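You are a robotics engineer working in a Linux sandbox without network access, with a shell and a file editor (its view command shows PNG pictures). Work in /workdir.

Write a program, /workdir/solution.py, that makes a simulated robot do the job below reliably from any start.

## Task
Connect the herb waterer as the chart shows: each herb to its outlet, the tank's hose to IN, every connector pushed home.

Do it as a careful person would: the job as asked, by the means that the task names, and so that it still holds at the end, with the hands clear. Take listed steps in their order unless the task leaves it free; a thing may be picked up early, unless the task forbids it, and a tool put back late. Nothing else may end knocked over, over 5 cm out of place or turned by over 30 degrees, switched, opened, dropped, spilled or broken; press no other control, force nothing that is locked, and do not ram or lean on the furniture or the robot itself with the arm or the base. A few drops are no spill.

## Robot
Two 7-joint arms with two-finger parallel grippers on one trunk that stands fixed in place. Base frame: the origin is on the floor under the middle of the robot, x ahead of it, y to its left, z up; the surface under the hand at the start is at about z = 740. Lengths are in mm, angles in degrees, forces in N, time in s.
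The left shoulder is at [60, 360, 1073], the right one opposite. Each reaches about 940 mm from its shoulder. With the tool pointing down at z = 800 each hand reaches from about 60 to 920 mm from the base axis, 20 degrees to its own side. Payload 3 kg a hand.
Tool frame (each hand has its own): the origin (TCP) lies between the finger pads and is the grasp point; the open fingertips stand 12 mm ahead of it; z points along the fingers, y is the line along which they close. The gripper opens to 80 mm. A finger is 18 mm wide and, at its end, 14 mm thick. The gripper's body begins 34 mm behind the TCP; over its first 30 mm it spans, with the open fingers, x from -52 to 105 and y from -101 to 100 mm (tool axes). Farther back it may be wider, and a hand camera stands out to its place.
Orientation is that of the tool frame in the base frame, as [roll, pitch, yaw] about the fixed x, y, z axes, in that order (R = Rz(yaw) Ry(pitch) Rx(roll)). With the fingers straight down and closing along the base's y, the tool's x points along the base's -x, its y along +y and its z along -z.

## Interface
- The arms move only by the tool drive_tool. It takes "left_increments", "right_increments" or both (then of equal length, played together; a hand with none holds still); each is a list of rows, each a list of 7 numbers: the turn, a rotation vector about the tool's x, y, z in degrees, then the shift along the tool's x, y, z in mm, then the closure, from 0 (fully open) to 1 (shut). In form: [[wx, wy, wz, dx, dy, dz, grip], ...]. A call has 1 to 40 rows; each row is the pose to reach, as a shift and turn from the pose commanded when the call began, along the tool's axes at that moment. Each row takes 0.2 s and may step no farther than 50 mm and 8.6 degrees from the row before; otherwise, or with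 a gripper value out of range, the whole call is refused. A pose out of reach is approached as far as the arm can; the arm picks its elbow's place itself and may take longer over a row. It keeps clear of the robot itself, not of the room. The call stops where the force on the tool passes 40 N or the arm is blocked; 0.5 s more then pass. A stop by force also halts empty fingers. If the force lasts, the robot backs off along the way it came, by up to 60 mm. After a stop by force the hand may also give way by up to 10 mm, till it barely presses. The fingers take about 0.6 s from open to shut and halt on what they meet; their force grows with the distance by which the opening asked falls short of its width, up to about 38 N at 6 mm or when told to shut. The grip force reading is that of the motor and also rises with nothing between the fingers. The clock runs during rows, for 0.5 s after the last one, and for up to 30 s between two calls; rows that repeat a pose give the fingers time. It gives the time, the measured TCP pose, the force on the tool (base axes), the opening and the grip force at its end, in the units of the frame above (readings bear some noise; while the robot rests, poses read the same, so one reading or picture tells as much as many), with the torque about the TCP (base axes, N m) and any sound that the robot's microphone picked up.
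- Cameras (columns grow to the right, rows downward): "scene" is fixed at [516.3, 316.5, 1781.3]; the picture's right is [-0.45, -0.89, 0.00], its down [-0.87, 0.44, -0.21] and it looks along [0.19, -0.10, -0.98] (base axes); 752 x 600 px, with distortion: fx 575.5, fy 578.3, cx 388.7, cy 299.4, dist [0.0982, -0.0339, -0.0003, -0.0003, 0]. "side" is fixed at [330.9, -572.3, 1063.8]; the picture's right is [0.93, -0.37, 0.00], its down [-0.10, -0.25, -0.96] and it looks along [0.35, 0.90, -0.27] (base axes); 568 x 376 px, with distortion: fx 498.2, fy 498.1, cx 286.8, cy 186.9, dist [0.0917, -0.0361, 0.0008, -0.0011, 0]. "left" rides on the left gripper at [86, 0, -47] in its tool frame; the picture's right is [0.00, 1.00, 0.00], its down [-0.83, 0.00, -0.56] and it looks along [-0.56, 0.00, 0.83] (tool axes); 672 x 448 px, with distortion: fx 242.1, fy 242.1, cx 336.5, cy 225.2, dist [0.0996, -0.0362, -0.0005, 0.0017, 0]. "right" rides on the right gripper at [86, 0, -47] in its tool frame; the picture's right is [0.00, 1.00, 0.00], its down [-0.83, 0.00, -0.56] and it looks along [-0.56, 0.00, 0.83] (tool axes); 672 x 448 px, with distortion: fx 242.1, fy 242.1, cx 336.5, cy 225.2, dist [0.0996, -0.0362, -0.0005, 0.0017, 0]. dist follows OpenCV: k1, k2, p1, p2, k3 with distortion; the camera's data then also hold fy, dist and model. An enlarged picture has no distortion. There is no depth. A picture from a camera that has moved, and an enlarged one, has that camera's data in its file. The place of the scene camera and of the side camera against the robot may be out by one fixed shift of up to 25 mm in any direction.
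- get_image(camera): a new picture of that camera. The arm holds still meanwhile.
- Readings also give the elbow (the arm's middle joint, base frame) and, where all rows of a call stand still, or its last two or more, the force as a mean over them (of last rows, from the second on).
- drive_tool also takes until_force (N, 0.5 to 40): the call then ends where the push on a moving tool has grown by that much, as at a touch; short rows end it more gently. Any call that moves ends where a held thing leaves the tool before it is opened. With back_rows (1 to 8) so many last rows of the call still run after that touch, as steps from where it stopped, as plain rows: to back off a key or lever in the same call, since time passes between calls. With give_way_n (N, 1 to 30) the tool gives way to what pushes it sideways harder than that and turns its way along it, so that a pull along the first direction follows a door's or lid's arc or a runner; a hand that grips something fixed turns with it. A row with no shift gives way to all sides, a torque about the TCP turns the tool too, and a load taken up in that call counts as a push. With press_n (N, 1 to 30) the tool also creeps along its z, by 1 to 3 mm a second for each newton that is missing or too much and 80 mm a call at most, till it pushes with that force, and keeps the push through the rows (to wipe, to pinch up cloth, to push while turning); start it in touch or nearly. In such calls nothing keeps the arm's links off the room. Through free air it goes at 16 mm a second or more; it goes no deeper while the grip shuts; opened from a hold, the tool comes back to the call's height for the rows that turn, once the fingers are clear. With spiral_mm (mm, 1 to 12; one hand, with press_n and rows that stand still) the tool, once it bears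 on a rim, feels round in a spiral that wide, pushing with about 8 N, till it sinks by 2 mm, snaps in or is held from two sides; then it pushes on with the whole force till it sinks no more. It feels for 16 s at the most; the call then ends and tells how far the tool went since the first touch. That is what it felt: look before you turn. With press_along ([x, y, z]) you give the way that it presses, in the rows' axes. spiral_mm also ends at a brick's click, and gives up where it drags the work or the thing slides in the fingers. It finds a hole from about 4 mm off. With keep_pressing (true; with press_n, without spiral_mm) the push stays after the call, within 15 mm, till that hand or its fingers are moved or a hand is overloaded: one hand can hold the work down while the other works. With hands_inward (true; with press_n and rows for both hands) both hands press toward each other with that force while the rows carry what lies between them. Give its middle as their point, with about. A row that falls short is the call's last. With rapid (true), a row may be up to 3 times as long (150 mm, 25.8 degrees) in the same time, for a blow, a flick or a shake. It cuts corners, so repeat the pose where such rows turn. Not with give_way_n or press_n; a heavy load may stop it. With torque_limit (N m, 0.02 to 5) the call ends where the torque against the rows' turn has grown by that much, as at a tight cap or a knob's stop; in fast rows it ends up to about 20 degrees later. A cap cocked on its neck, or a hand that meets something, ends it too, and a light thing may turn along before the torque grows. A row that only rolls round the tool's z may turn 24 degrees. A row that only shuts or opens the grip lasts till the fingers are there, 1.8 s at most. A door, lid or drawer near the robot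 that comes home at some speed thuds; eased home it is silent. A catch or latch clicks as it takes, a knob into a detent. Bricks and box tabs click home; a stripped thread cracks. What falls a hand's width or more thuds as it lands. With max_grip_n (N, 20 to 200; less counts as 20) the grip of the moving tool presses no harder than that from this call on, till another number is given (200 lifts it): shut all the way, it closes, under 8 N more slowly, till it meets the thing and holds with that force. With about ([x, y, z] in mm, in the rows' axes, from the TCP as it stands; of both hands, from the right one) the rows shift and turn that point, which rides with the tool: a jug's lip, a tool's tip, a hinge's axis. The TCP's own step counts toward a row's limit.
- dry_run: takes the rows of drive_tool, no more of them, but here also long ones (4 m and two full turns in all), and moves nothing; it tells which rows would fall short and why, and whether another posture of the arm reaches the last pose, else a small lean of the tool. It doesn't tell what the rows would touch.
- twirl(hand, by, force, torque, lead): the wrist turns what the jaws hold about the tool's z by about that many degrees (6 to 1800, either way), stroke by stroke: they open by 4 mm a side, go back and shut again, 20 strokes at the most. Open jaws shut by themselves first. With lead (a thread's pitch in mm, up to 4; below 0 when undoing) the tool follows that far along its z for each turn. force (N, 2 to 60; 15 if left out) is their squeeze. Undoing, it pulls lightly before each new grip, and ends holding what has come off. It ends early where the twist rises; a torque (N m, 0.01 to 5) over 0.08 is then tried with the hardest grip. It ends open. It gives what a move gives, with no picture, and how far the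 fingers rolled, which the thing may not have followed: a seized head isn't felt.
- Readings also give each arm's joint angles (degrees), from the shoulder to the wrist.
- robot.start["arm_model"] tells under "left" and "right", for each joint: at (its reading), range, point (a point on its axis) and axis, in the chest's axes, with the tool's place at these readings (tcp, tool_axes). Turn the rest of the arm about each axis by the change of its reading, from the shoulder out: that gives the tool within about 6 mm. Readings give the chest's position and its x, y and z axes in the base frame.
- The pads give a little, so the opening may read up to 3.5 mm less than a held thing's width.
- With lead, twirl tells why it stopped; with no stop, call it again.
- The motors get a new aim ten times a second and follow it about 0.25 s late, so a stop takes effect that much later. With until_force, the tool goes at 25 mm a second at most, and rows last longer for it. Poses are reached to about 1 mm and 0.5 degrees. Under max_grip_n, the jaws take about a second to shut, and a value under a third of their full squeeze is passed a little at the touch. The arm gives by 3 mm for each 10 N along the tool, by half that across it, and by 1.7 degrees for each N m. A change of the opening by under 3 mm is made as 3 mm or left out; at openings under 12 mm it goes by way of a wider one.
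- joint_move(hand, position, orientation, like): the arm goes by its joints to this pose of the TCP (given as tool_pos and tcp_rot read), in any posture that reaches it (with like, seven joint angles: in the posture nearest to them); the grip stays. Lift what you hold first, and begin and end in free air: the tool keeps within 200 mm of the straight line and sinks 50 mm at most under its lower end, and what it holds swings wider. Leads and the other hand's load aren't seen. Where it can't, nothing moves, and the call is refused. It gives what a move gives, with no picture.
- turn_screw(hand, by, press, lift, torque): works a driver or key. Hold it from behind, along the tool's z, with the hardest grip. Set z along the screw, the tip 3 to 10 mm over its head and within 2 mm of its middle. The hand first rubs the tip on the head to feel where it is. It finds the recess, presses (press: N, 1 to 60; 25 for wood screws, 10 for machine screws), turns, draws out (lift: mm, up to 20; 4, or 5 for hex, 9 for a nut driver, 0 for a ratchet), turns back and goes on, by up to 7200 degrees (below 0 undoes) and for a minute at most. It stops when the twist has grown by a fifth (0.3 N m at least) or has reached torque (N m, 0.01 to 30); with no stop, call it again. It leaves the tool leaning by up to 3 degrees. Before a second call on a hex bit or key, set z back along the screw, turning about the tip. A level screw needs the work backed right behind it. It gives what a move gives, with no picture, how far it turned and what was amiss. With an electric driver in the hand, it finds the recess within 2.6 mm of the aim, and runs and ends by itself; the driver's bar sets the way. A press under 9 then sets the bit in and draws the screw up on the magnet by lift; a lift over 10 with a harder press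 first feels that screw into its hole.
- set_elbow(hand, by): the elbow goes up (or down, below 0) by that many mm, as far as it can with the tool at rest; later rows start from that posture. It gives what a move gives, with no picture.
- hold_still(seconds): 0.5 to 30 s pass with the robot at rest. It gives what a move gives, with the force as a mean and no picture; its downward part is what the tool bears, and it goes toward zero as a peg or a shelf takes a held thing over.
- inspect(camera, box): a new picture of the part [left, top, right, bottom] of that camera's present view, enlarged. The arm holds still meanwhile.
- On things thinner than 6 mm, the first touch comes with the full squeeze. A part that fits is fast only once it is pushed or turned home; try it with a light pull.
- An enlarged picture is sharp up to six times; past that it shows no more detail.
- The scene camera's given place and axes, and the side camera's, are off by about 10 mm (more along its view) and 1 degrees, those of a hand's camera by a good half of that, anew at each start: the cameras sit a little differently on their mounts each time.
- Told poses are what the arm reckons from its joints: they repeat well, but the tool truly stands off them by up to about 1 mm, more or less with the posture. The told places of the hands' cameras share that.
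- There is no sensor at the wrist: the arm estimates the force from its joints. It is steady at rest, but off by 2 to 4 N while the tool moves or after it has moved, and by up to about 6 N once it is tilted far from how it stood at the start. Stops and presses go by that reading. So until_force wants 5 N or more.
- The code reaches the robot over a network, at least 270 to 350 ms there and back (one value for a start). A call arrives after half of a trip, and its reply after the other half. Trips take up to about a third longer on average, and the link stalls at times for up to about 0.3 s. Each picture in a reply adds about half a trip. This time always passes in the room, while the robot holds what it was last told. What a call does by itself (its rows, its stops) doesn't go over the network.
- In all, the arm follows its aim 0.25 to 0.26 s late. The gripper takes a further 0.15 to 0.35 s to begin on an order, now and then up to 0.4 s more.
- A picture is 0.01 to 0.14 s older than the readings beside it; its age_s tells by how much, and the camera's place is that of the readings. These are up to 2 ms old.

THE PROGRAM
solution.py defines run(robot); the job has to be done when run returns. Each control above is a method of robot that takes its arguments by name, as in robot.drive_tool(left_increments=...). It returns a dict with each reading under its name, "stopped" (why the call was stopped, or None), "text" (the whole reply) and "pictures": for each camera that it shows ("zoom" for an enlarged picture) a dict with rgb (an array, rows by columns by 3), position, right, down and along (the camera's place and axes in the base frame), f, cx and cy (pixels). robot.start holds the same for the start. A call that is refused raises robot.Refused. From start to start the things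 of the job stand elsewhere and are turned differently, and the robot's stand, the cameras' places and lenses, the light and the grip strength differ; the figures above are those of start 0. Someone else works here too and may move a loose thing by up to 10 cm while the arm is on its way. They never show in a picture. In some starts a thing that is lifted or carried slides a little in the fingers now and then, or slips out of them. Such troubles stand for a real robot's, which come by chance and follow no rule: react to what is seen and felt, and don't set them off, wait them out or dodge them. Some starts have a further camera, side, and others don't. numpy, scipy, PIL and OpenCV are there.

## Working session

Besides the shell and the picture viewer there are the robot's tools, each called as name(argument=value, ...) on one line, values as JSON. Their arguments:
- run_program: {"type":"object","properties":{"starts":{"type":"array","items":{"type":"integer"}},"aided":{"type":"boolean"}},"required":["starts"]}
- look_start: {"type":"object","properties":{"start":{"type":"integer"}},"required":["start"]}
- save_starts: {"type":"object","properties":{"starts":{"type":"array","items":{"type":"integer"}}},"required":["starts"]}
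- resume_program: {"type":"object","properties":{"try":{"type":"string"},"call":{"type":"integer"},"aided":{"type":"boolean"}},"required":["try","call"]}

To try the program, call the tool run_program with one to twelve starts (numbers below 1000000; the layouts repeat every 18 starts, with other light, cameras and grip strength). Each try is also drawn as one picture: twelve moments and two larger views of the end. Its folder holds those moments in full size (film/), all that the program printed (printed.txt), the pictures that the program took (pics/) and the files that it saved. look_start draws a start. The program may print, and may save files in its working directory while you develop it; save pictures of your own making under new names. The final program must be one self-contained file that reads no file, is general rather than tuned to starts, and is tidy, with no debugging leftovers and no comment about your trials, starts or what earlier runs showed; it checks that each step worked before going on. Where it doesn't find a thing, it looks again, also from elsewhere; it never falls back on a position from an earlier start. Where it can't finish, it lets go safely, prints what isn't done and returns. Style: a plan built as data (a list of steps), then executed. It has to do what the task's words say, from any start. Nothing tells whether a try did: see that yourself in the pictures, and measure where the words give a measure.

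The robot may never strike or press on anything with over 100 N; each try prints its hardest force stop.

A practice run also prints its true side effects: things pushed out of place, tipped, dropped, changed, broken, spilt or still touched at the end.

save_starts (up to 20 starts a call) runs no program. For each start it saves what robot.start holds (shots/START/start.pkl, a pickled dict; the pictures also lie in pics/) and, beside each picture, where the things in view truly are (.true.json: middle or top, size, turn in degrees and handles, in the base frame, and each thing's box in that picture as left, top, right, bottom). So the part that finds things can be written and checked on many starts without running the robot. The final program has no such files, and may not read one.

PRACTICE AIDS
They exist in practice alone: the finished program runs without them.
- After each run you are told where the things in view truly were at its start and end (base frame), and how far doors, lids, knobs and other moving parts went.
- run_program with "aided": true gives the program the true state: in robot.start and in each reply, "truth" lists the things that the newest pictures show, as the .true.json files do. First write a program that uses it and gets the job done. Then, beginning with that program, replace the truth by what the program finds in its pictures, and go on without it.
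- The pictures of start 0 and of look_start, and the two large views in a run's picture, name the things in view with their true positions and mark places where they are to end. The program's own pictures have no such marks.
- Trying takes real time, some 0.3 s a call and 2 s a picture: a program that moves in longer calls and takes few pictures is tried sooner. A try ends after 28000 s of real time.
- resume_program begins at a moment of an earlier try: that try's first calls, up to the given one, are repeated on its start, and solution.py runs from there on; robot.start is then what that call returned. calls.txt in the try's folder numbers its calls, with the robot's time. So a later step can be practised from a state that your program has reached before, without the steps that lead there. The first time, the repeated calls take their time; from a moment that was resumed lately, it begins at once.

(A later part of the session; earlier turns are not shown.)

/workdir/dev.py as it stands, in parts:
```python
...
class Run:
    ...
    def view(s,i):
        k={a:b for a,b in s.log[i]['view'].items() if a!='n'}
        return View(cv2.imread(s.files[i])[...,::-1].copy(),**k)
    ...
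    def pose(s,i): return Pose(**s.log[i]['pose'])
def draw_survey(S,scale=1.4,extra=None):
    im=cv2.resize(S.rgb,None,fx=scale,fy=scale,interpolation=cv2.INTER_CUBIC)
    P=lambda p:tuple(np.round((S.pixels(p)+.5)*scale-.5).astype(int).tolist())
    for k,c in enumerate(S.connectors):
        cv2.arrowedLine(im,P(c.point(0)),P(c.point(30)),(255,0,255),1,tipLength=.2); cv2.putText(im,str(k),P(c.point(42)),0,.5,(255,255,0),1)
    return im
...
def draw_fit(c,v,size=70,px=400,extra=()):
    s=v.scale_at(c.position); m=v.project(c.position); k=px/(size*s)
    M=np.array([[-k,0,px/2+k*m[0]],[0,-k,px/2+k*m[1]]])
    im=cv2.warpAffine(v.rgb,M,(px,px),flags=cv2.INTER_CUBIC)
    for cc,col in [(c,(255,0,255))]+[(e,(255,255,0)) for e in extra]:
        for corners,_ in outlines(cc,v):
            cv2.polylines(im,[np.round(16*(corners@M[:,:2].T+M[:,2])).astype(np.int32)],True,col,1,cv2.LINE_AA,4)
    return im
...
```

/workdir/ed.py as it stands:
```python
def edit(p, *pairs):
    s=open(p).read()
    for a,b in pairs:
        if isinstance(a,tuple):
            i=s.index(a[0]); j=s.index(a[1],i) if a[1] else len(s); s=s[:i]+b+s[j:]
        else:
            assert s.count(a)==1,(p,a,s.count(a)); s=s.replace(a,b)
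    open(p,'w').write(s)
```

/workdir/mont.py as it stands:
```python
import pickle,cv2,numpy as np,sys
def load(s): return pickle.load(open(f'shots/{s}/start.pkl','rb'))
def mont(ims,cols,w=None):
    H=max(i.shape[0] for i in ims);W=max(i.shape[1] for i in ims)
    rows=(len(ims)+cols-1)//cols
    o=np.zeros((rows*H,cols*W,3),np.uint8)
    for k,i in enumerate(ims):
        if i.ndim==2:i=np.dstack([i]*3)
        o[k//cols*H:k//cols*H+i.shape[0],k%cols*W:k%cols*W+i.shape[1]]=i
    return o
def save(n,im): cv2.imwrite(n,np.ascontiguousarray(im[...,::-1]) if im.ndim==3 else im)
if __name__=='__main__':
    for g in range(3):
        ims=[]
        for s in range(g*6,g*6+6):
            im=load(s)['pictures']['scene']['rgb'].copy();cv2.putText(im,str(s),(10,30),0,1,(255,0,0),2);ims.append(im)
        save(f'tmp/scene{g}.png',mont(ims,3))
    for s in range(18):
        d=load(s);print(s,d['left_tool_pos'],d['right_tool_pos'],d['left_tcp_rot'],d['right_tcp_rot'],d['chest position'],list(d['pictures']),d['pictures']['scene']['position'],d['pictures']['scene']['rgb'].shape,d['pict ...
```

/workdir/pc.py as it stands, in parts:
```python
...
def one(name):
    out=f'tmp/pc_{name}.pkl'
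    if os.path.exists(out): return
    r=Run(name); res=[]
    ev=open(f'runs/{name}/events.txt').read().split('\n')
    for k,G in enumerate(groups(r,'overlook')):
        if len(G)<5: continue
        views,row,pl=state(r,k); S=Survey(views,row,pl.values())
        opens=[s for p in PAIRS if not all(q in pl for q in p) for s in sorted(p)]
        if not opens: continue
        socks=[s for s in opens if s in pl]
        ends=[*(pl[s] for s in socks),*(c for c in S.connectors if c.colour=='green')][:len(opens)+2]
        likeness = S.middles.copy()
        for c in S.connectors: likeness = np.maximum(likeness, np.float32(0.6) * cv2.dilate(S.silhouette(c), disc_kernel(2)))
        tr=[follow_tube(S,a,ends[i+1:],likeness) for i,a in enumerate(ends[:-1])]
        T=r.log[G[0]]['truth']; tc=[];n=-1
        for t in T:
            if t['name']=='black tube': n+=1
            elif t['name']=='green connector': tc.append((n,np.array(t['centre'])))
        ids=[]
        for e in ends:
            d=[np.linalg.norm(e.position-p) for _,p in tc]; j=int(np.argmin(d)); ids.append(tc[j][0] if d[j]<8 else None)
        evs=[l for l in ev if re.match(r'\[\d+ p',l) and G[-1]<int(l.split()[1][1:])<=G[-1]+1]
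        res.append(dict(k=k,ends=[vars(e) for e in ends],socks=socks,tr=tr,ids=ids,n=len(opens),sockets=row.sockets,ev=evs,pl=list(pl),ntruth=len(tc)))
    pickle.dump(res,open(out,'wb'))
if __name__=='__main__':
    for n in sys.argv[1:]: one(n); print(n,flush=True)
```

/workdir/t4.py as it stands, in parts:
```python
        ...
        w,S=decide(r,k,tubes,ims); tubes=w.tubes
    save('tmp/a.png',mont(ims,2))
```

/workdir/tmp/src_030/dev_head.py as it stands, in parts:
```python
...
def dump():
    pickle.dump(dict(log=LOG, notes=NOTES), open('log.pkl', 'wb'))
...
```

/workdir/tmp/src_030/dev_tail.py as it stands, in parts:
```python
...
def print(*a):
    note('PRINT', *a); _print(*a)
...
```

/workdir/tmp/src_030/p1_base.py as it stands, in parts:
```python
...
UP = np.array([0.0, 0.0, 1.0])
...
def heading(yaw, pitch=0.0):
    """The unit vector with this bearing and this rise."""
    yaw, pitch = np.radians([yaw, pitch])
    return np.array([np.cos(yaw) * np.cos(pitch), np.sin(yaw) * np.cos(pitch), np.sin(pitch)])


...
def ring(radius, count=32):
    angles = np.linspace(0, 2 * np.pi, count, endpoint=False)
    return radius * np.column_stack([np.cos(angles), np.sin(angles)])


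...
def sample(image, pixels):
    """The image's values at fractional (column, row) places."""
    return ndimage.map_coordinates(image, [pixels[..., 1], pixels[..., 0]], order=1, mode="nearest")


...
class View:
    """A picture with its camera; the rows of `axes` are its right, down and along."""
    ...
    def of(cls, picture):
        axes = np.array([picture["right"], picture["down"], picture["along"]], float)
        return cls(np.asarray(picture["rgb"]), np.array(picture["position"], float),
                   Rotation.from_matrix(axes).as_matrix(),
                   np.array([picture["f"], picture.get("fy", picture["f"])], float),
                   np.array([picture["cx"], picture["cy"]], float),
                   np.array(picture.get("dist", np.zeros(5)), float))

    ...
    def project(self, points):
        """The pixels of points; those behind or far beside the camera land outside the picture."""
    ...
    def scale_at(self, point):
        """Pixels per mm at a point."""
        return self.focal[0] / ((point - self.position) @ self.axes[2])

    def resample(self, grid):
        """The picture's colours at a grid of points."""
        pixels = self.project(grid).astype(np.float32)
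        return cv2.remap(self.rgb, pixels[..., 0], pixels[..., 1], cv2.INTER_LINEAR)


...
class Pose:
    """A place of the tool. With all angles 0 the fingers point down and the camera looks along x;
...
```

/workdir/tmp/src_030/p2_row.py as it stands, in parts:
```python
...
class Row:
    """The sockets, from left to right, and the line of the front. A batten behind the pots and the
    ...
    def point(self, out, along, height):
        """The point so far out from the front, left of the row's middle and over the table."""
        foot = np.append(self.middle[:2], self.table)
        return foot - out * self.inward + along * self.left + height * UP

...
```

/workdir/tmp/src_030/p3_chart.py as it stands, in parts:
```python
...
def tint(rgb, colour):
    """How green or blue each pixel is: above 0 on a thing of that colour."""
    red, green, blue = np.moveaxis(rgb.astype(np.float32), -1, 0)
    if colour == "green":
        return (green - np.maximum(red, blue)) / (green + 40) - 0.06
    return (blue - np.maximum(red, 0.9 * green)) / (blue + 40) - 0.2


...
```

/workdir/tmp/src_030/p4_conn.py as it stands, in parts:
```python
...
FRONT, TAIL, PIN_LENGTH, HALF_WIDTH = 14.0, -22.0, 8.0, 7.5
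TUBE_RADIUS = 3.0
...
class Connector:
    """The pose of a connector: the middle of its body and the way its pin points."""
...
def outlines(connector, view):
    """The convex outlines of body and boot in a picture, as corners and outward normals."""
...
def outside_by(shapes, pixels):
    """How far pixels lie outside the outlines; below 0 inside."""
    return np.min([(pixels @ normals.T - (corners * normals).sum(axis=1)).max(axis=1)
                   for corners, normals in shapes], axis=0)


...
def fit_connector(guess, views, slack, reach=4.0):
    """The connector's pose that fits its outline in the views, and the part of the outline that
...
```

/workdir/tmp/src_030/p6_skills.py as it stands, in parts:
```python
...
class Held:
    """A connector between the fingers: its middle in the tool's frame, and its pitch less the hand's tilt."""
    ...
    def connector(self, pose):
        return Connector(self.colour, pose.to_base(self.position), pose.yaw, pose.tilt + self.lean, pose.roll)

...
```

```bash
cd /workdir; cat > t7.py <<'E'
from dev import *
import ast
def held_cases(name):
    r=Run(name); ev=open(r.d+'/events.txt').read().split('\n'); out=[]
    grip=close=None
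    for l in ev:
        m=re.match(r'\[(\d+) p(\d+) t\d+\] (\w+) (.*)',l)
        if not m: continue
        nums=lambda s:np.array([float(x) for x in re.findall(r'-?\d+\.?\d*',s)])
        if m[3]=='close': close=nums(m[4])
        if m[3]=='gripped': grip=nums(m[4])
        if m[3]=='held':
            i=int(m[2])-1; e=r.log[i]
            if not e['truth']: continue
            row=Row(e['sockets'].copy())
            lying=Connector('green',row.point(*close[:3]),close[3],close[4]); pose=Pose(row.point(*grip[:3]),*grip[3:6])
            T=[t for t in e['truth'] if 'connector' in t['name']]
            if not T: continue
            t=min(T,key=lambda t:np.linalg.norm(np.array(t['centre'])-e['pose']['position']))
            if np.linalg.norm(np.array(t['centre'])-e['pose']['position'])>30: continue
            lying.colour=t['name'].split()[0]
            h=Held.of(lying,pose); h=replace(h,position=h.position*[1,0,1])
            out.append(dict(run=name,i=i,r=r,held=h,pose=r.pose(i),truth=t,fit=nums(m[4]),rise=grip[2]))
    return out
if __name__=='__main__':
    C=[]
    for d in sorted(glob.glob('runs/02[5-9]*')+glob.glob('runs/03*')):
        try: C+=held_cases(os.path.basename(d))
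        except Exception as e: print(d,repr(e)[:80])
    print(len(C))
    A=np.array([(c['truth']['tilt']-90,c['fit'][4],c['fit'][5],c['fit'][6],c['rise']) for c in C])
    print('err hist',np.histogram(A[:,1]-A[:,0],[-30,-12,-8,-5,-3,-2,-1,1,2,3,5,8,30]))
    for c,a in zip(C,A):
        if abs(a[0]-a[1])>3: print(c['run'],c['i'],c['held'].colour,a)
    pickle.dump([dict(c,r=None,view=vars(c['r'].view(c['i'])),held=vars(c['held']),pose=vars(c['pose'])) for c in C],open('tmp/held.pkl','wb'))
E
python t7.py
```

```text
207
err hist (array([ 2,  1,  0, 13, 38, 64, 72,  5,  5,  7,  0,  0]), array([-30, -12,  -8,  -5,  -3,  -2,  -1,   1,   2,   3,   5,   8,  30]))
025_start119 103 green [ 7.   3.6 -0.1  0.9 21.2]
026_start113 49 green [ 8.  -1.9  0.1  0.8 20.1]
026_start113 62 green [-5.  -0.4  0.3  0.8 20.6]
026_start113 84 green [ 1.   4.5  0.3  0.7 21.2]
026_start113 106 green [ 6.   2.7  0.   0.9 21. ]
026_start113 208 green [ 1.  -2.3  0.   0.9 21.2]
026_start124 306 green [ -3.   -6.7 -14.8   0.6  25.6]
027_start111 157 green [ 0.   4.3 -0.2  0.6 19.3]
029_start115 51 green [-2.   2.3 -0.   0.7 22.5]
029_start118 45 green [ 5.   0.  -0.1  0.7 17. ]
029_start118 101 green [ 6.   2.3 -0.   0.8 24.3]
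029_start118 124 green [ 2.  -1.2 -0.1  0.9 22.1]
029_start118 146 green [ 8.   4.4 -0.1  0.8 23.5]
029_start121 110 green [ 4.  -0.8 -0.2  0.8 23.1]
029_start121 132 green [ 1.  -2.6 -0.3  0.9 20.7]
030_start115 37 green [ 4.  -0.  -0.2  0.7 16.3]
031_start109 179 green [14.  -0.9  0.1  0.8 21.6]
031_start109 255 green [19.   3.4  0.1  0.7 22.8]
031_start112 150 green [ 4.  -0.4 -0.4  0.9 20.7]
031_start113 50 green [ 1.   4.4  0.   0.6 20.9]
031_start113 151 green [ 1.   4.2  0.2  0.7 21. ]
031_start119 142 green [ 1.  -2.4 -0.1  0.9 21.9]
```

```bash
cd /workdir; cat > t8.py <<'E'
from dev import *
C=pickle.load(open('tmp/held.pkl','rb'))
def load(c): return View(**c['view']),Held(**c['held']),Pose(**c['pose'])
if __name__=='__main__':
    ims=[]
    for c in C:
        if (c['run'],c['i']) in [('031_start109',179),('031_start109',255),('026_start113',49),('029_start118',45),('029_start115',51),('031_start113',50)]:
            v,h,p=load(c); g=h.connector(p); f,a=fit_connector(g,[v],[0.15,1,2,0.5,4,1])
            t=replace(g,position=np.array(c['truth']['centre']),pitch=c['truth']['tilt']-90)
            im=draw_fit(f,v,60,420,extra=[t]); cv2.putText(im,f"{c['run']} {c['i']} true {t.pitch} fit {f.pitch:.0f}",(3,14),0,.5,(255,255,0),1); ims.append(im)
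    save('tmp/a.png',mont(ims,3))
E
python t8.py
```

```text
(no output)
```

View /workdir/tmp/a.png

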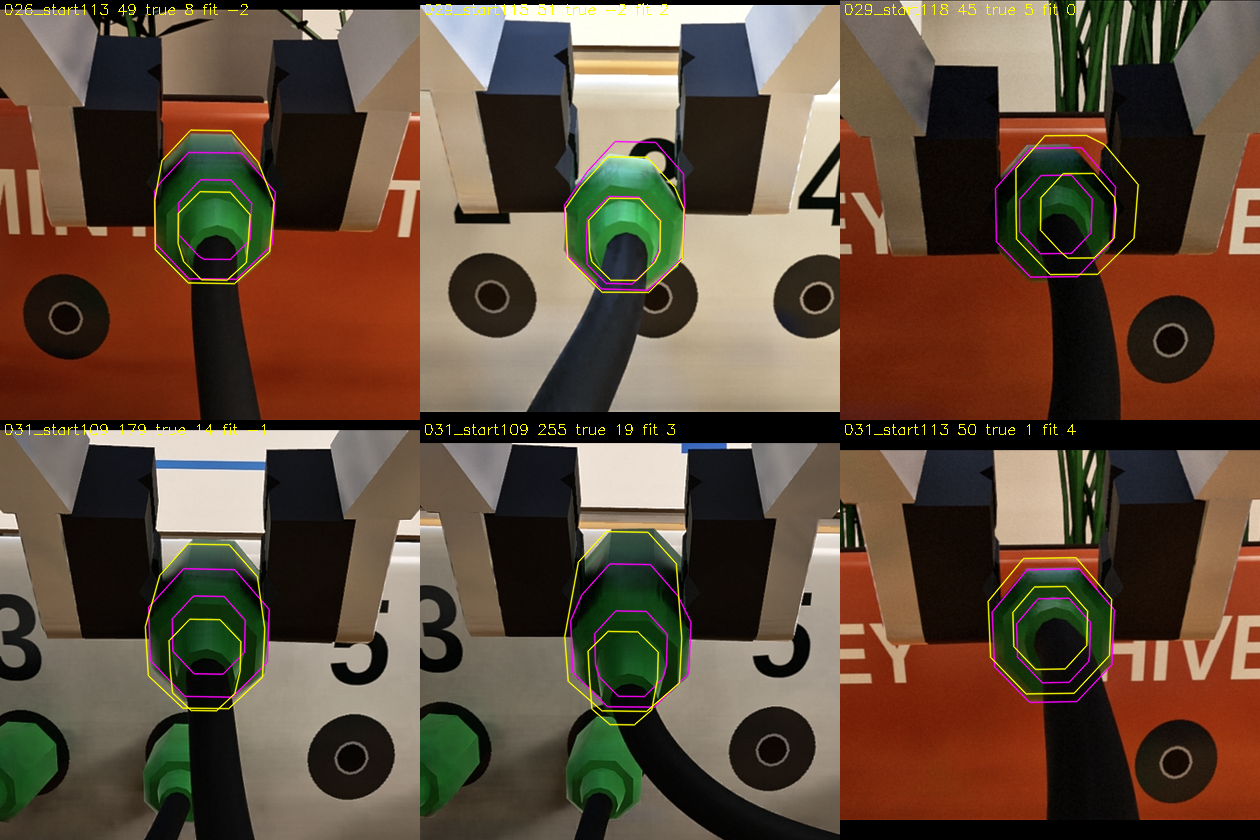

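```bash
cd /workdir; python - <<'E'
import glob,re,numpy as np
np.set_printoptions(precision=1,suppress=True,linewidth=200)
R=[]
for d in sorted(glob.glob('runs/02[5-9]*')+glob.glob('runs/03*')):
    try: ev=open(d+'/events.txt').read().split('\n')
    except: continue
    for k,l in enumerate(ev):
        m=re.match(r'\[(\d+) p\d+ t\d+\] push 30.00 (\[.*?\]) \[(.*?)\] (\S+)',l)
        if m:
            g=next((x for x in ev[k+1:k+30] if re.search(r'\] (gap|PRINT)',x)),'')
            R.append((d[5:],int(m[1]),'snap' in m[2],np.array(list(map(float,m[3].split()))),float(m[4]),g[g.find(']')+2:][:30]))
S=np.array([r[3] for r in R if r[2]]); print(len(R),len(S),S.min(0),np.percentile(S,[2,50,98],axis=0),S.max(0))
for r in R:
    if not r[2]: print(r)
E
```

```text
225 206 [-2.6 -2.  -1.6] [[-1.7 -0.9 -1.2]
 [ 0.8  0.  -0.1]
 [ 9.1  1.4  0.8]] [17.3  2.9  1. ]
('025_start119', 260, False, array([ 1.7, -0.1, -2.8]), -1.05, 'gap 6.57 [0.1 0.  0. ]')
('025_start119', 316, False, array([ 7.2,  2.5, -0.6]), -0.56, 'gap 4.97 [12.4  2.2  0. ]')
('025_start119', 468, False, array([ 0.3, -0.1, -2.1]), -0.86, 'gap 5.01 [0.1 0.3 0. ]')
('026_start113', 312, False, array([ 1.3,  0. , -2.4]), -0.97, 'gap 4.79 [-0.1 -0.5  0. ]')
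('026_start113', 499, False, array([ 7.9,  0.2, -1.5]), -1.06, 'gap 4.85 [-0.6 -0.5  0. ]')
('027_start111', 251, False, array([-5.4, -0.3, -0.9]), -0.29, 'gap -0.26 [-0.9  0.2  0. ]')
('027_start111', 350, False, array([-6.6,  0.5, -3.7]), -1.1, 'gap 5.65 [-0.3  0.7  0. ]')
('027_start125', 145, False, array([20.2,  5.6, -1.6]), -0.77, 'gap 5.70 [26.2  6.7  0. ]')
('027_start125', 232, False, array([-1.9, -0.3, -1.7]), -0.94, 'gap 5.33 [ 1.4 -2.1  0. ]')
('029_start115', 645, False, array([ 5.4, -0. , -2.2]), -0.95, 'gap 5.20 [-0.6 -0.5  0. ]')
('029_start118', 252, False, array([-4. ,  0.1, -0.1]), -0.6, 'gap 6.24 [-0.4 -0.2  0. ]')
('029_start118', 376, False, array([-1.2, -0.2, -0.9]), -0.63, 'gap 4.81 [ 0.7 -0.   0. ]')
('031_start108', 178, False, array([-4. ,  0.5, -0.7]), -0.53, 'gap 5.27 [-0.1  0.2  0. ]')
('031_start108', 246, False, array([-3.4, -0.2, -1.8]), -0.71, 'gap 4.86 [-0.6  0.3  0. ]')
('031_start109', 355, False, array([-0.4,  0.2, -1. ]), -0.6, 'gap 4.82 [-0.2 -0.   0. ]')
('031_start109', 471, False, array([-6.2, -0.4, -3.9]), -1.24, 'gap 12.38 [-0.4  1.2  0. ]')
('031_start109', 684, False, array([-3.1, -0.7, -5.4]), -1.42, 'gap 11.41 [-1.1 -4.2  0. ]')
('031_start119', 419, False, array([ 7.9, -0.6, -1.6]), -0.77, 'gap 5.23 [0.2 0.3 0. ]')
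('031_start125', 265, False, array([ 5.6,  0.3, -1.7]), -0.69, 'gap 5.46 [0.  0.2 0. ]')
```

```bash
cd /workdir; cat > t9.py <<'E'
from t8 import *
def outline_points(connector, view):
    scale, shapes = view.scale_at(connector.position), outlines(connector, view)
    points, normals = [], []
    for corners, outward in shapes:
        for start, end, normal in zip(corners, np.roll(corners, -1, axis=0), outward):
            count = int(np.linalg.norm(end - start) / scale + 0.5)
            points += [start + (end - start) * (k + 0.5) / count for k in range(count)]
            normals += [normal] * count
    points, normals = np.array(points), np.array(normals)
    free = outside_by(shapes, points) > -0.1 * scale
    return points[free], normals[free]

def profile(v,g):
    # a vertical strip through the connector's middle
    hs=np.arange(22,-18,-0.1); a=np.arange(-12,12,0.1)
    return v.resample(g.position+hs[:,None,None]*UP+a[:,None]*heading(g.yaw+90))
if __name__=='__main__':
    ims=[]
    rng=np.random.default_rng(0)
    sel=[c for c in C if abs(c['truth']['tilt']-90-c['fit'][4])>3]+[C[i] for i in rng.choice(len(C),22,replace=False)]
    for c in sel:
        v,h,p=load(c); g=h.connector(p)
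        im=cv2.resize(profile(v,g),None,fx=.55,fy=.55,interpolation=cv2.INTER_AREA); cv2.putText(im,f"{c['truth']['tilt']-90} {c['fit'][4]:.0f}",(3,14),0,.5,(255,255,0),1); ims.append(im)
    save('tmp/a.png',mont(ims,11))
E
python t9.py
```

```text
(no output)
```

View /workdir/tmp/a.png

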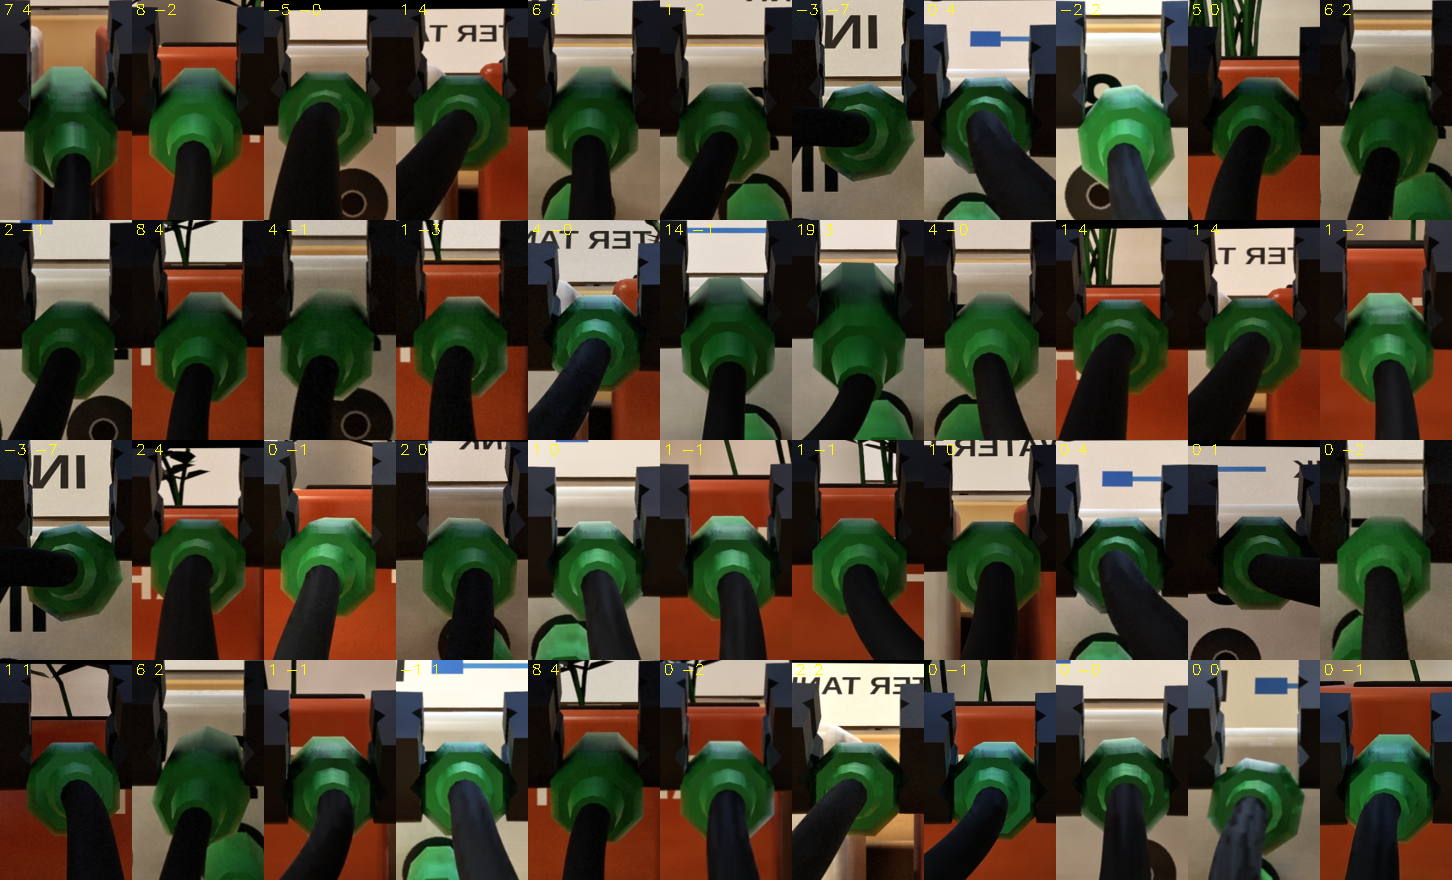

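```bash
cd /workdir; cat > t10.py <<'E'
from t9 import *
from scipy.optimize import minimize
def fit_held(guess, view, W=6.0, SAT=0.25, D=0.5, PR=0.02):
    scale = view.scale_at(guess.position)
    colours = np.log(cv2.GaussianBlur(view.rgb.astype(np.float32), (0, 0), 0.25 * scale) + 20)
    arc = np.array([heading(guess.yaw + 90), UP])
    spokes = ring(1.0, 24)[2:11] @ arc

    def moved(change):
        pitch = guess.pitch + change[2]
        return replace(guess, pitch=pitch, position=guess.point(-7) + change[:2] @ arc + 7 * heading(guess.yaw, pitch))

    def plainness(inner, outer):
        change = np.linalg.norm([sample(colours[..., k], outer) - sample(colours[..., k], inner) for k in range(3)], axis=0)
        return np.mean(change / (change + SAT))

    def cost(change):
        c = moved(change)
        points, normals = outline_points(c, view)
        root = [view.project(c.point(TAIL) + (TUBE_RADIUS + way * D) * spokes) for way in (-1, 1)]
        return PR*np.sum((change / [1.0, 3.0, 25.0]) ** 2) - plainness(points - D * scale * normals, points + D * scale * normals) - plainness(*root) / W
    start = min((np.array([0.0, h, p]) for h in np.arange(-3, 3.1, 0.75) for p in np.arange(-21, 25, 3.0)), key=cost)
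    fit = minimize(cost, start, method="Nelder-Mead", options=dict(initial_simplex=start + np.vstack([np.zeros(3), np.diag([0.4, 0.4, 1.5])]), xatol=0.05, fatol=1e-3))
    return moved(fit.x), -fit.fun
def ev(**k):
    R=[]
    for c in C:
        v,h,p=load(c); g=h.connector(p); f,s=fit_held(g,v,**k)
        t=c['truth']; tip=t['centre'][2]+22*np.sin(np.radians(t['tilt']-90))
        old=g.position[2]+c['fit'][2]+22*np.sin(np.radians(c['fit'][4]))
        R.append((f.pitch-(t['tilt']-90),f.point(22)[2]-tip,old-tip,s,(f.position-g.position)@heading(g.yaw+90),c['fit'][1]))
    R=np.array(R)
    for j,n in enumerate(['pitch','tip','oldtip','score']): print(k,n,np.round(np.percentile(R[:,j],[0,2,10,50,90,98,100]),2).tolist())
    return R
if __name__=='__main__':
    t=time.time(); R=ev(W=3.0); print(time.time()-t)
    ims=[]
    for j in np.argsort(-np.abs(R[:,0]-np.median(R[:,0])))[:12]:
        c=C[j]; v,h,p=load(c); g=h.connector(p); f,s=fit_held(g,v,W=3.0)
        im=draw_fit(f,v,45,330); cv2.putText(im,f"{c['run'][-3:]} {c['i']} true {c['truth']['tilt']-90} fit {f.pitch:.0f} s{s:.2f}",(3,14),0,.5,(255,255,0),1); ims.append(im)
    save('tmp/a.png',mont(ims,4))
E
python t10.py
```

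```text
{'W': 3.0} pitch [-29.43, -18.43, -14.98, -5.75, 8.0, 17.84, 21.23]
{'W': 3.0} tip [-13.58, -9.17, -7.18, -2.25, 6.11, 12.4, 14.24]
{'W': 3.0} oldtip [-7.33, -3.2, -1.43, -0.3, 0.88, 1.9, 3.1]
{'W': 3.0} score [0.71, 0.77, 0.83, 0.91, 0.96, 0.98, 0.99]
30.25229024887085
```

View /workdir/tmp/a.png

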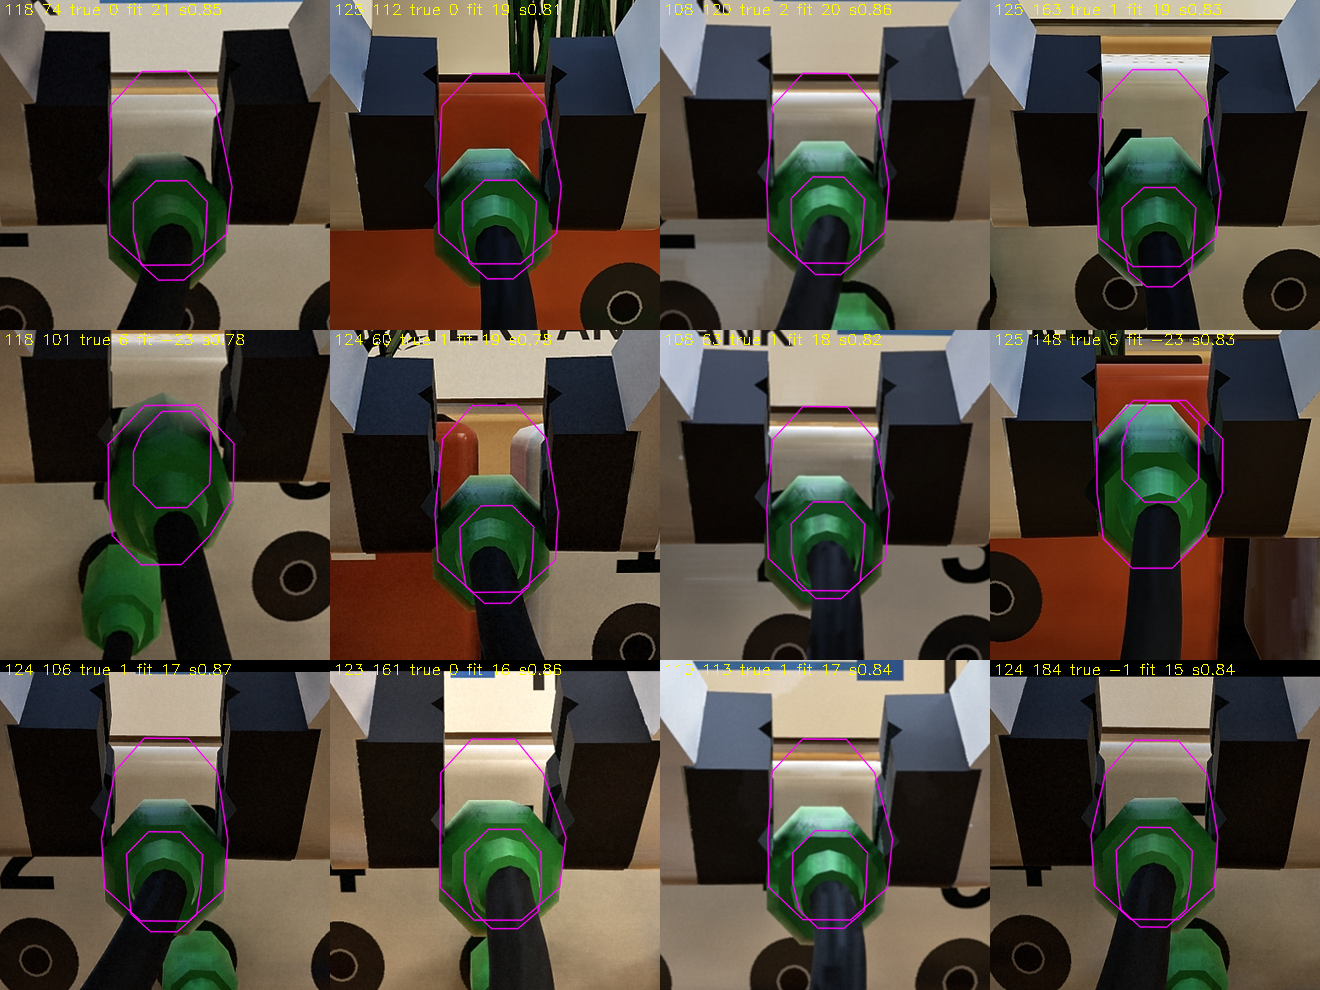

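```bash
cd /workdir; cat > t10.py <<'E'
from t9 import *
P=dict(SOFT=0.0,RW=1.0,R=3.0,SL=[0.15,1,2,0.5,4,1])
def find_edges2(connector, view, tints, reach):
    scale = view.scale_at(connector.position)
    points, normals = outline_points(connector, view)
    offsets = np.linspace(-reach, reach, 41) * scale
    profiles = sample(tints, points[:, None] + offsets[None, :, None] * normals[:, None])
    ends = (profiles[:, :-1] > 0) & (profiles[:, 1:] <= 0)
    nearest = np.where(ends, np.abs(offsets[:-1]), np.inf).argmin(axis=1)
    each = np.arange(len(points))
    before, after = profiles[each, nearest], profiles[each, nearest + 1]
    shift = offsets[nearest] + (offsets[1] - offsets[0]) * before / np.maximum(before - after, 1e-6)
    edges = points + shift[:, None] * normals
    kept = ends.any(axis=1) & np.all((edges > 2) & (edges < view.size - 3), axis=1)
    if connector.colour == "blue":
        hose = view.project([connector.point(TAIL - back) for back in range(0, 12)])
        kept &= np.linalg.norm(edges[:, None] - hose, axis=2).min(axis=1) > (TUBE_RADIUS + 2.5) * scale
    value = view.rgb.max(axis=2)
    beyond = sample(value, edges + normals * max(scale, 2.5))
    within = np.median(sample(value, edges - normals * 1.5 * scale))
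    fall = sample(tints, edges - normals * max(0.6*scale, 2.5)) - sample(tints, edges + normals * max(0.6*scale, 2.5))
    return edges[kept], ((beyond < 0.45 * within) | (fall < P['SOFT']))[kept], len(points)

def find_root(guess, view, tints):
    """Pixels on the upper rim of the tube's root."""
    heights = np.arange(7.0, -9.0, -0.1)
    pixels = view.project(guess.point(TAIL) + heights[:, None] * UP + np.linspace(-1, 1, 5)[:, None, None] * heading(guess.yaw + 90))
    value = sample(view.rgb[..., 1].astype(np.float32), pixels)
    prof = sample(tints, pixels) * value
    sc = np.cumsum(prof - 0.25*np.percentile(prof, 90), axis=1)
    return pixels[np.arange(5), sc.argmax(axis=1)]

def fit2(guess, view, slack, reach=4.0):
    ahead = heading(guess.yaw)
    frame = np.array([ahead, np.cross(UP, ahead), UP])
    def moved(change):
        return Connector(guess.colour, guess.position + change[:3] @ frame, *(np.array([guess.yaw, guess.pitch, guess.roll]) + change[3:]))
    tints = tint(cv2.GaussianBlur(view.rgb, (0, 0), 0.7), guess.colour)
    change = np.zeros(6)
    root = find_root(guess, view, tints) if guess.colour=='green' else np.zeros((0,2))
    for width in (reach, reach, 2.0, 1.5):
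        edges, hidden, tried = find_edges2(moved(change), view, tints, width)
        def misses(trial):
            c = moved(trial)
            miss = outside_by(outlines(c, view), edges) / view.scale_at(guess.position)
            r = np.linalg.norm(root - view.project(c.point(TAIL)), axis=1) / view.scale_at(c.point(TAIL)) - P['R']
            up = view.project(c.point(TAIL) + UP) - view.project(c.point(TAIL))
            r = (root - view.project(c.point(TAIL))) @ up / (up @ up) - P['R']
            return np.concatenate([np.where(hidden & (miss < 0), 0.15 * miss, miss), P['RW'] * r])
        change = least_squares(lambda trial: np.concatenate([misses(trial), 0.5 * trial / slack]), change, loss="soft_l1", f_scale=0.3, x_scale=[1, 1, 1, 4, 4, 8], max_nfev=12).x
        agreeing = np.sum(np.abs(misses(change)) < 0.8) / tried
    return moved(change), float(agreeing), root
def ev(**k):
    P.update(k); R=[]
    for c in C:
        v,h,p=load(c); g=h.connector(p); f,s,_=fit2(g,v,np.array(P['SL']))
        t=c['truth']; tip=t['centre'][2]+22*np.sin(np.radians(t['tilt']-90))
        R.append((f.pitch-(t['tilt']-90),f.point(22)[2]-tip,s))
    R=np.array(R); print(k)
    for j,n in enumerate(['pitch','tip','score']): print('   ',n,np.round(np.percentile(R[:,j],[0,1,2,10,50,90,98,100]),2).tolist(),round(R[:,j].std(),2))
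    return R
def show(R):
    ims=[]
    for j in np.argsort(-np.abs(R[:,0]-np.median(R[:,0])))[:12]:
        c=C[j]; v,h,p=load(c); g=h.connector(p); f,s,root=fit2(g,v,np.array(P['SL']))
        for q in root: cv2.circle(v.rgb,tuple(np.round(q).astype(int).tolist()),1,(255,0,0),-1)
        im=draw_fit(f,v,45,330); cv2.putText(im,f"{c['run'][-3:]} {c['i']} true {c['truth']['tilt']-90} fit {f.pitch:.0f} s{s:.2f}",(3,14),0,.5,(255,255,0),1); ims.append(im)
    save('tmp/a.png',mont(ims,4))
if __name__=='__main__':
    ev(RW=0.0); ev(RW=0,SOFT=0.1); ev(RW=1,SOFT=0.1); ev(RW=2,SOFT=0.15); R=ev(RW=3,SOFT=0.1); show(R)
E
python t10.py
```

```text
{'RW': 0.0}
    pitch [-15.65, -9.64, -4.71, -2.77, -1.27, 0.65, 3.36, 4.62] 2.18
    tip [-7.31, -4.75, -3.17, -1.31, -0.3, 0.89, 1.83, 3.01] 1.2
    score [0.58, 0.62, 0.63, 0.71, 0.91, 0.95, 0.97, 0.98] 0.1
{'RW': 0, 'SOFT': 0.1}
    pitch [-15.06, -4.41, -4.08, -2.77, -1.3, 0.52, 3.36, 4.62] 1.84
    tip [-6.77, -3.22, -2.64, -1.27, -0.28, 0.93, 1.77, 3.01] 1.05
    score [0.58, 0.62, 0.64, 0.72, 0.91, 0.95, 0.97, 0.98] 0.09
{'RW': 1, 'SOFT': 0.1}
    pitch [-22.44, -17.76, -7.74, -1.52, 0.01, 1.7, 3.1, 6.25] 2.97
    tip [-12.92, -5.66, -5.21, -1.25, -0.01, 1.12, 1.72, 3.83] 1.53
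    score [0.38, 0.49, 0.56, 0.67, 0.82, 0.88, 0.92, 0.95] 0.09
{'RW': 2, 'SOFT': 0.15}
    pitch [-31.81, -17.92, -9.06, 0.08, 1.44, 2.48, 3.6, 6.54] 3.58
    tip [-16.79, -5.75, -4.48, -1.29, 0.39, 1.51, 2.01, 3.91] 1.77
    score [0.38, 0.45, 0.52, 0.65, 0.75, 0.87, 0.9, 0.95] 0.09
{'RW': 3, 'SOFT': 0.1}
    pitch [-27.6, -18.21, -9.01, -0.27, 1.54, 2.44, 3.4, 6.37] 3.55
    tip [-16.12, -5.68, -5.32, -1.58, 0.35, 1.41, 1.88, 3.76] 1.76
    score [0.38, 0.45, 0.49, 0.64, 0.73, 0.85, 0.9, 0.94] 0.09
```

View /workdir/tmp/a.png

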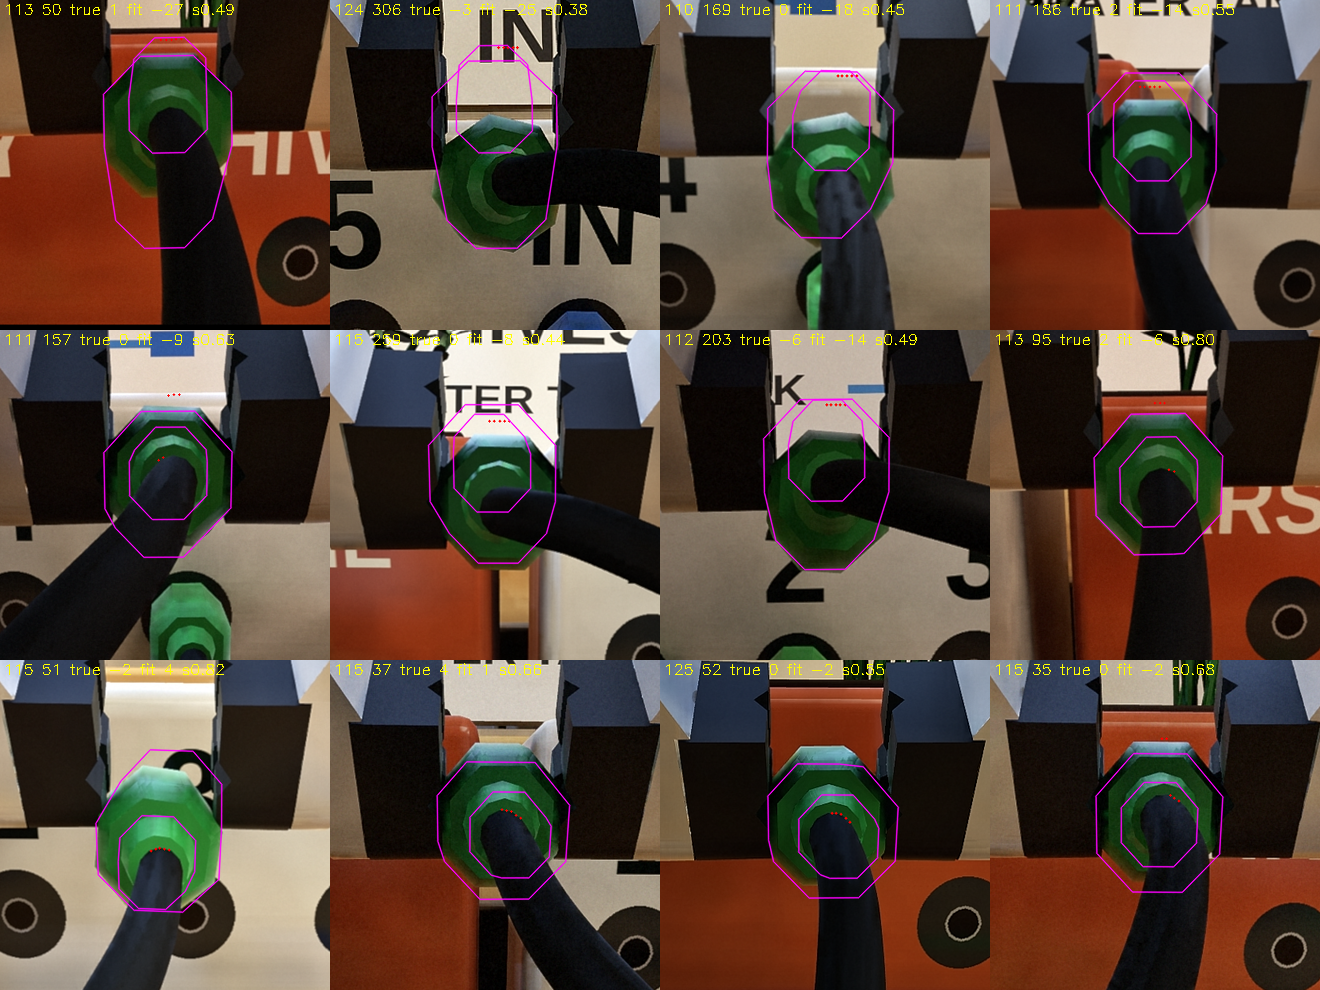

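```bash
cd /workdir; python - <<'E'
from ed import edit
edit('t10.py',(("    value = sample(view.rgb[..., 1]","def fit2"),'''    green = sample(tints, pixels) > 0.02
    ends = (np.cumsum(green, axis=1) > 15) & ~green
    return pixels[np.arange(5), ends.argmax(axis=1)][ends.any(axis=1)]

'''),("            up = view","            #up = view"),("            r = (root - view","            #r = (root - view"),
("heights = np.arange(7.0, -9.0, -0.1)","heights = np.arange(8.0, -9.0, -0.1)"),
(("    ev(RW=0.0)",None),"    ev(RW=1,SOFT=0.1); ev(RW=2,SOFT=0.1);ev(RW=2,SOFT=0.15); ev(RW=3,SOFT=0.15,R=2.8); R=ev(RW=2,SOFT=0.15,R=2.8,SL=[0.15,1,2,0.5,6,1]); show(R)\n"))
E
python t10.py
```

```text
{'RW': 1, 'SOFT': 0.1}
    pitch [-16.27, -6.11, -4.8, -2.01, -0.24, 1.63, 3.22, 6.83] 2.23
    tip [-7.36, -3.76, -2.66, -1.19, -0.03, 1.13, 1.87, 3.85] 1.22
    score [0.49, 0.6, 0.6, 0.69, 0.83, 0.9, 0.93, 0.95] 0.08
{'RW': 2, 'SOFT': 0.1}
    pitch [-16.94, -15.98, -13.22, -1.56, 1.26, 2.35, 3.36, 6.22] 3.22
    tip [-8.21, -7.41, -5.95, -1.34, 0.16, 1.36, 1.87, 3.81] 1.58
    score [0.52, 0.56, 0.58, 0.67, 0.77, 0.89, 0.92, 0.95] 0.09
{'RW': 2, 'SOFT': 0.15}
    pitch [-16.67, -15.96, -12.48, -1.23, 1.33, 2.46, 3.5, 6.92] 3.22
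    tip [-8.21, -7.25, -5.34, -1.23, 0.27, 1.51, 2.11, 4.0] 1.59
    score [0.49, 0.54, 0.58, 0.67, 0.77, 0.9, 0.93, 0.95] 0.09
{'RW': 3, 'SOFT': 0.15, 'R': 2.8}
    pitch [-15.46, -15.08, -13.71, -1.28, 1.21, 2.17, 3.16, 6.05] 3.34
    tip [-9.24, -7.6, -6.51, -1.32, 0.28, 1.39, 1.85, 3.78] 1.72
    score [0.53, 0.55, 0.6, 0.67, 0.78, 0.9, 0.92, 0.95] 0.09
{'RW': 2, 'SOFT': 0.15, 'R': 2.8, 'SL': [0.15, 1, 2, 0.5, 6, 1]}
    pitch [-15.45, -14.54, -11.36, -1.38, 1.01, 2.17, 3.38, 5.86] 2.93
    tip [-7.66, -6.45, -5.21, -1.23, 0.3, 1.5, 1.96, 3.7] 1.48
    score [0.51, 0.54, 0.58, 0.68, 0.8, 0.9, 0.93, 0.95] 0.09
```

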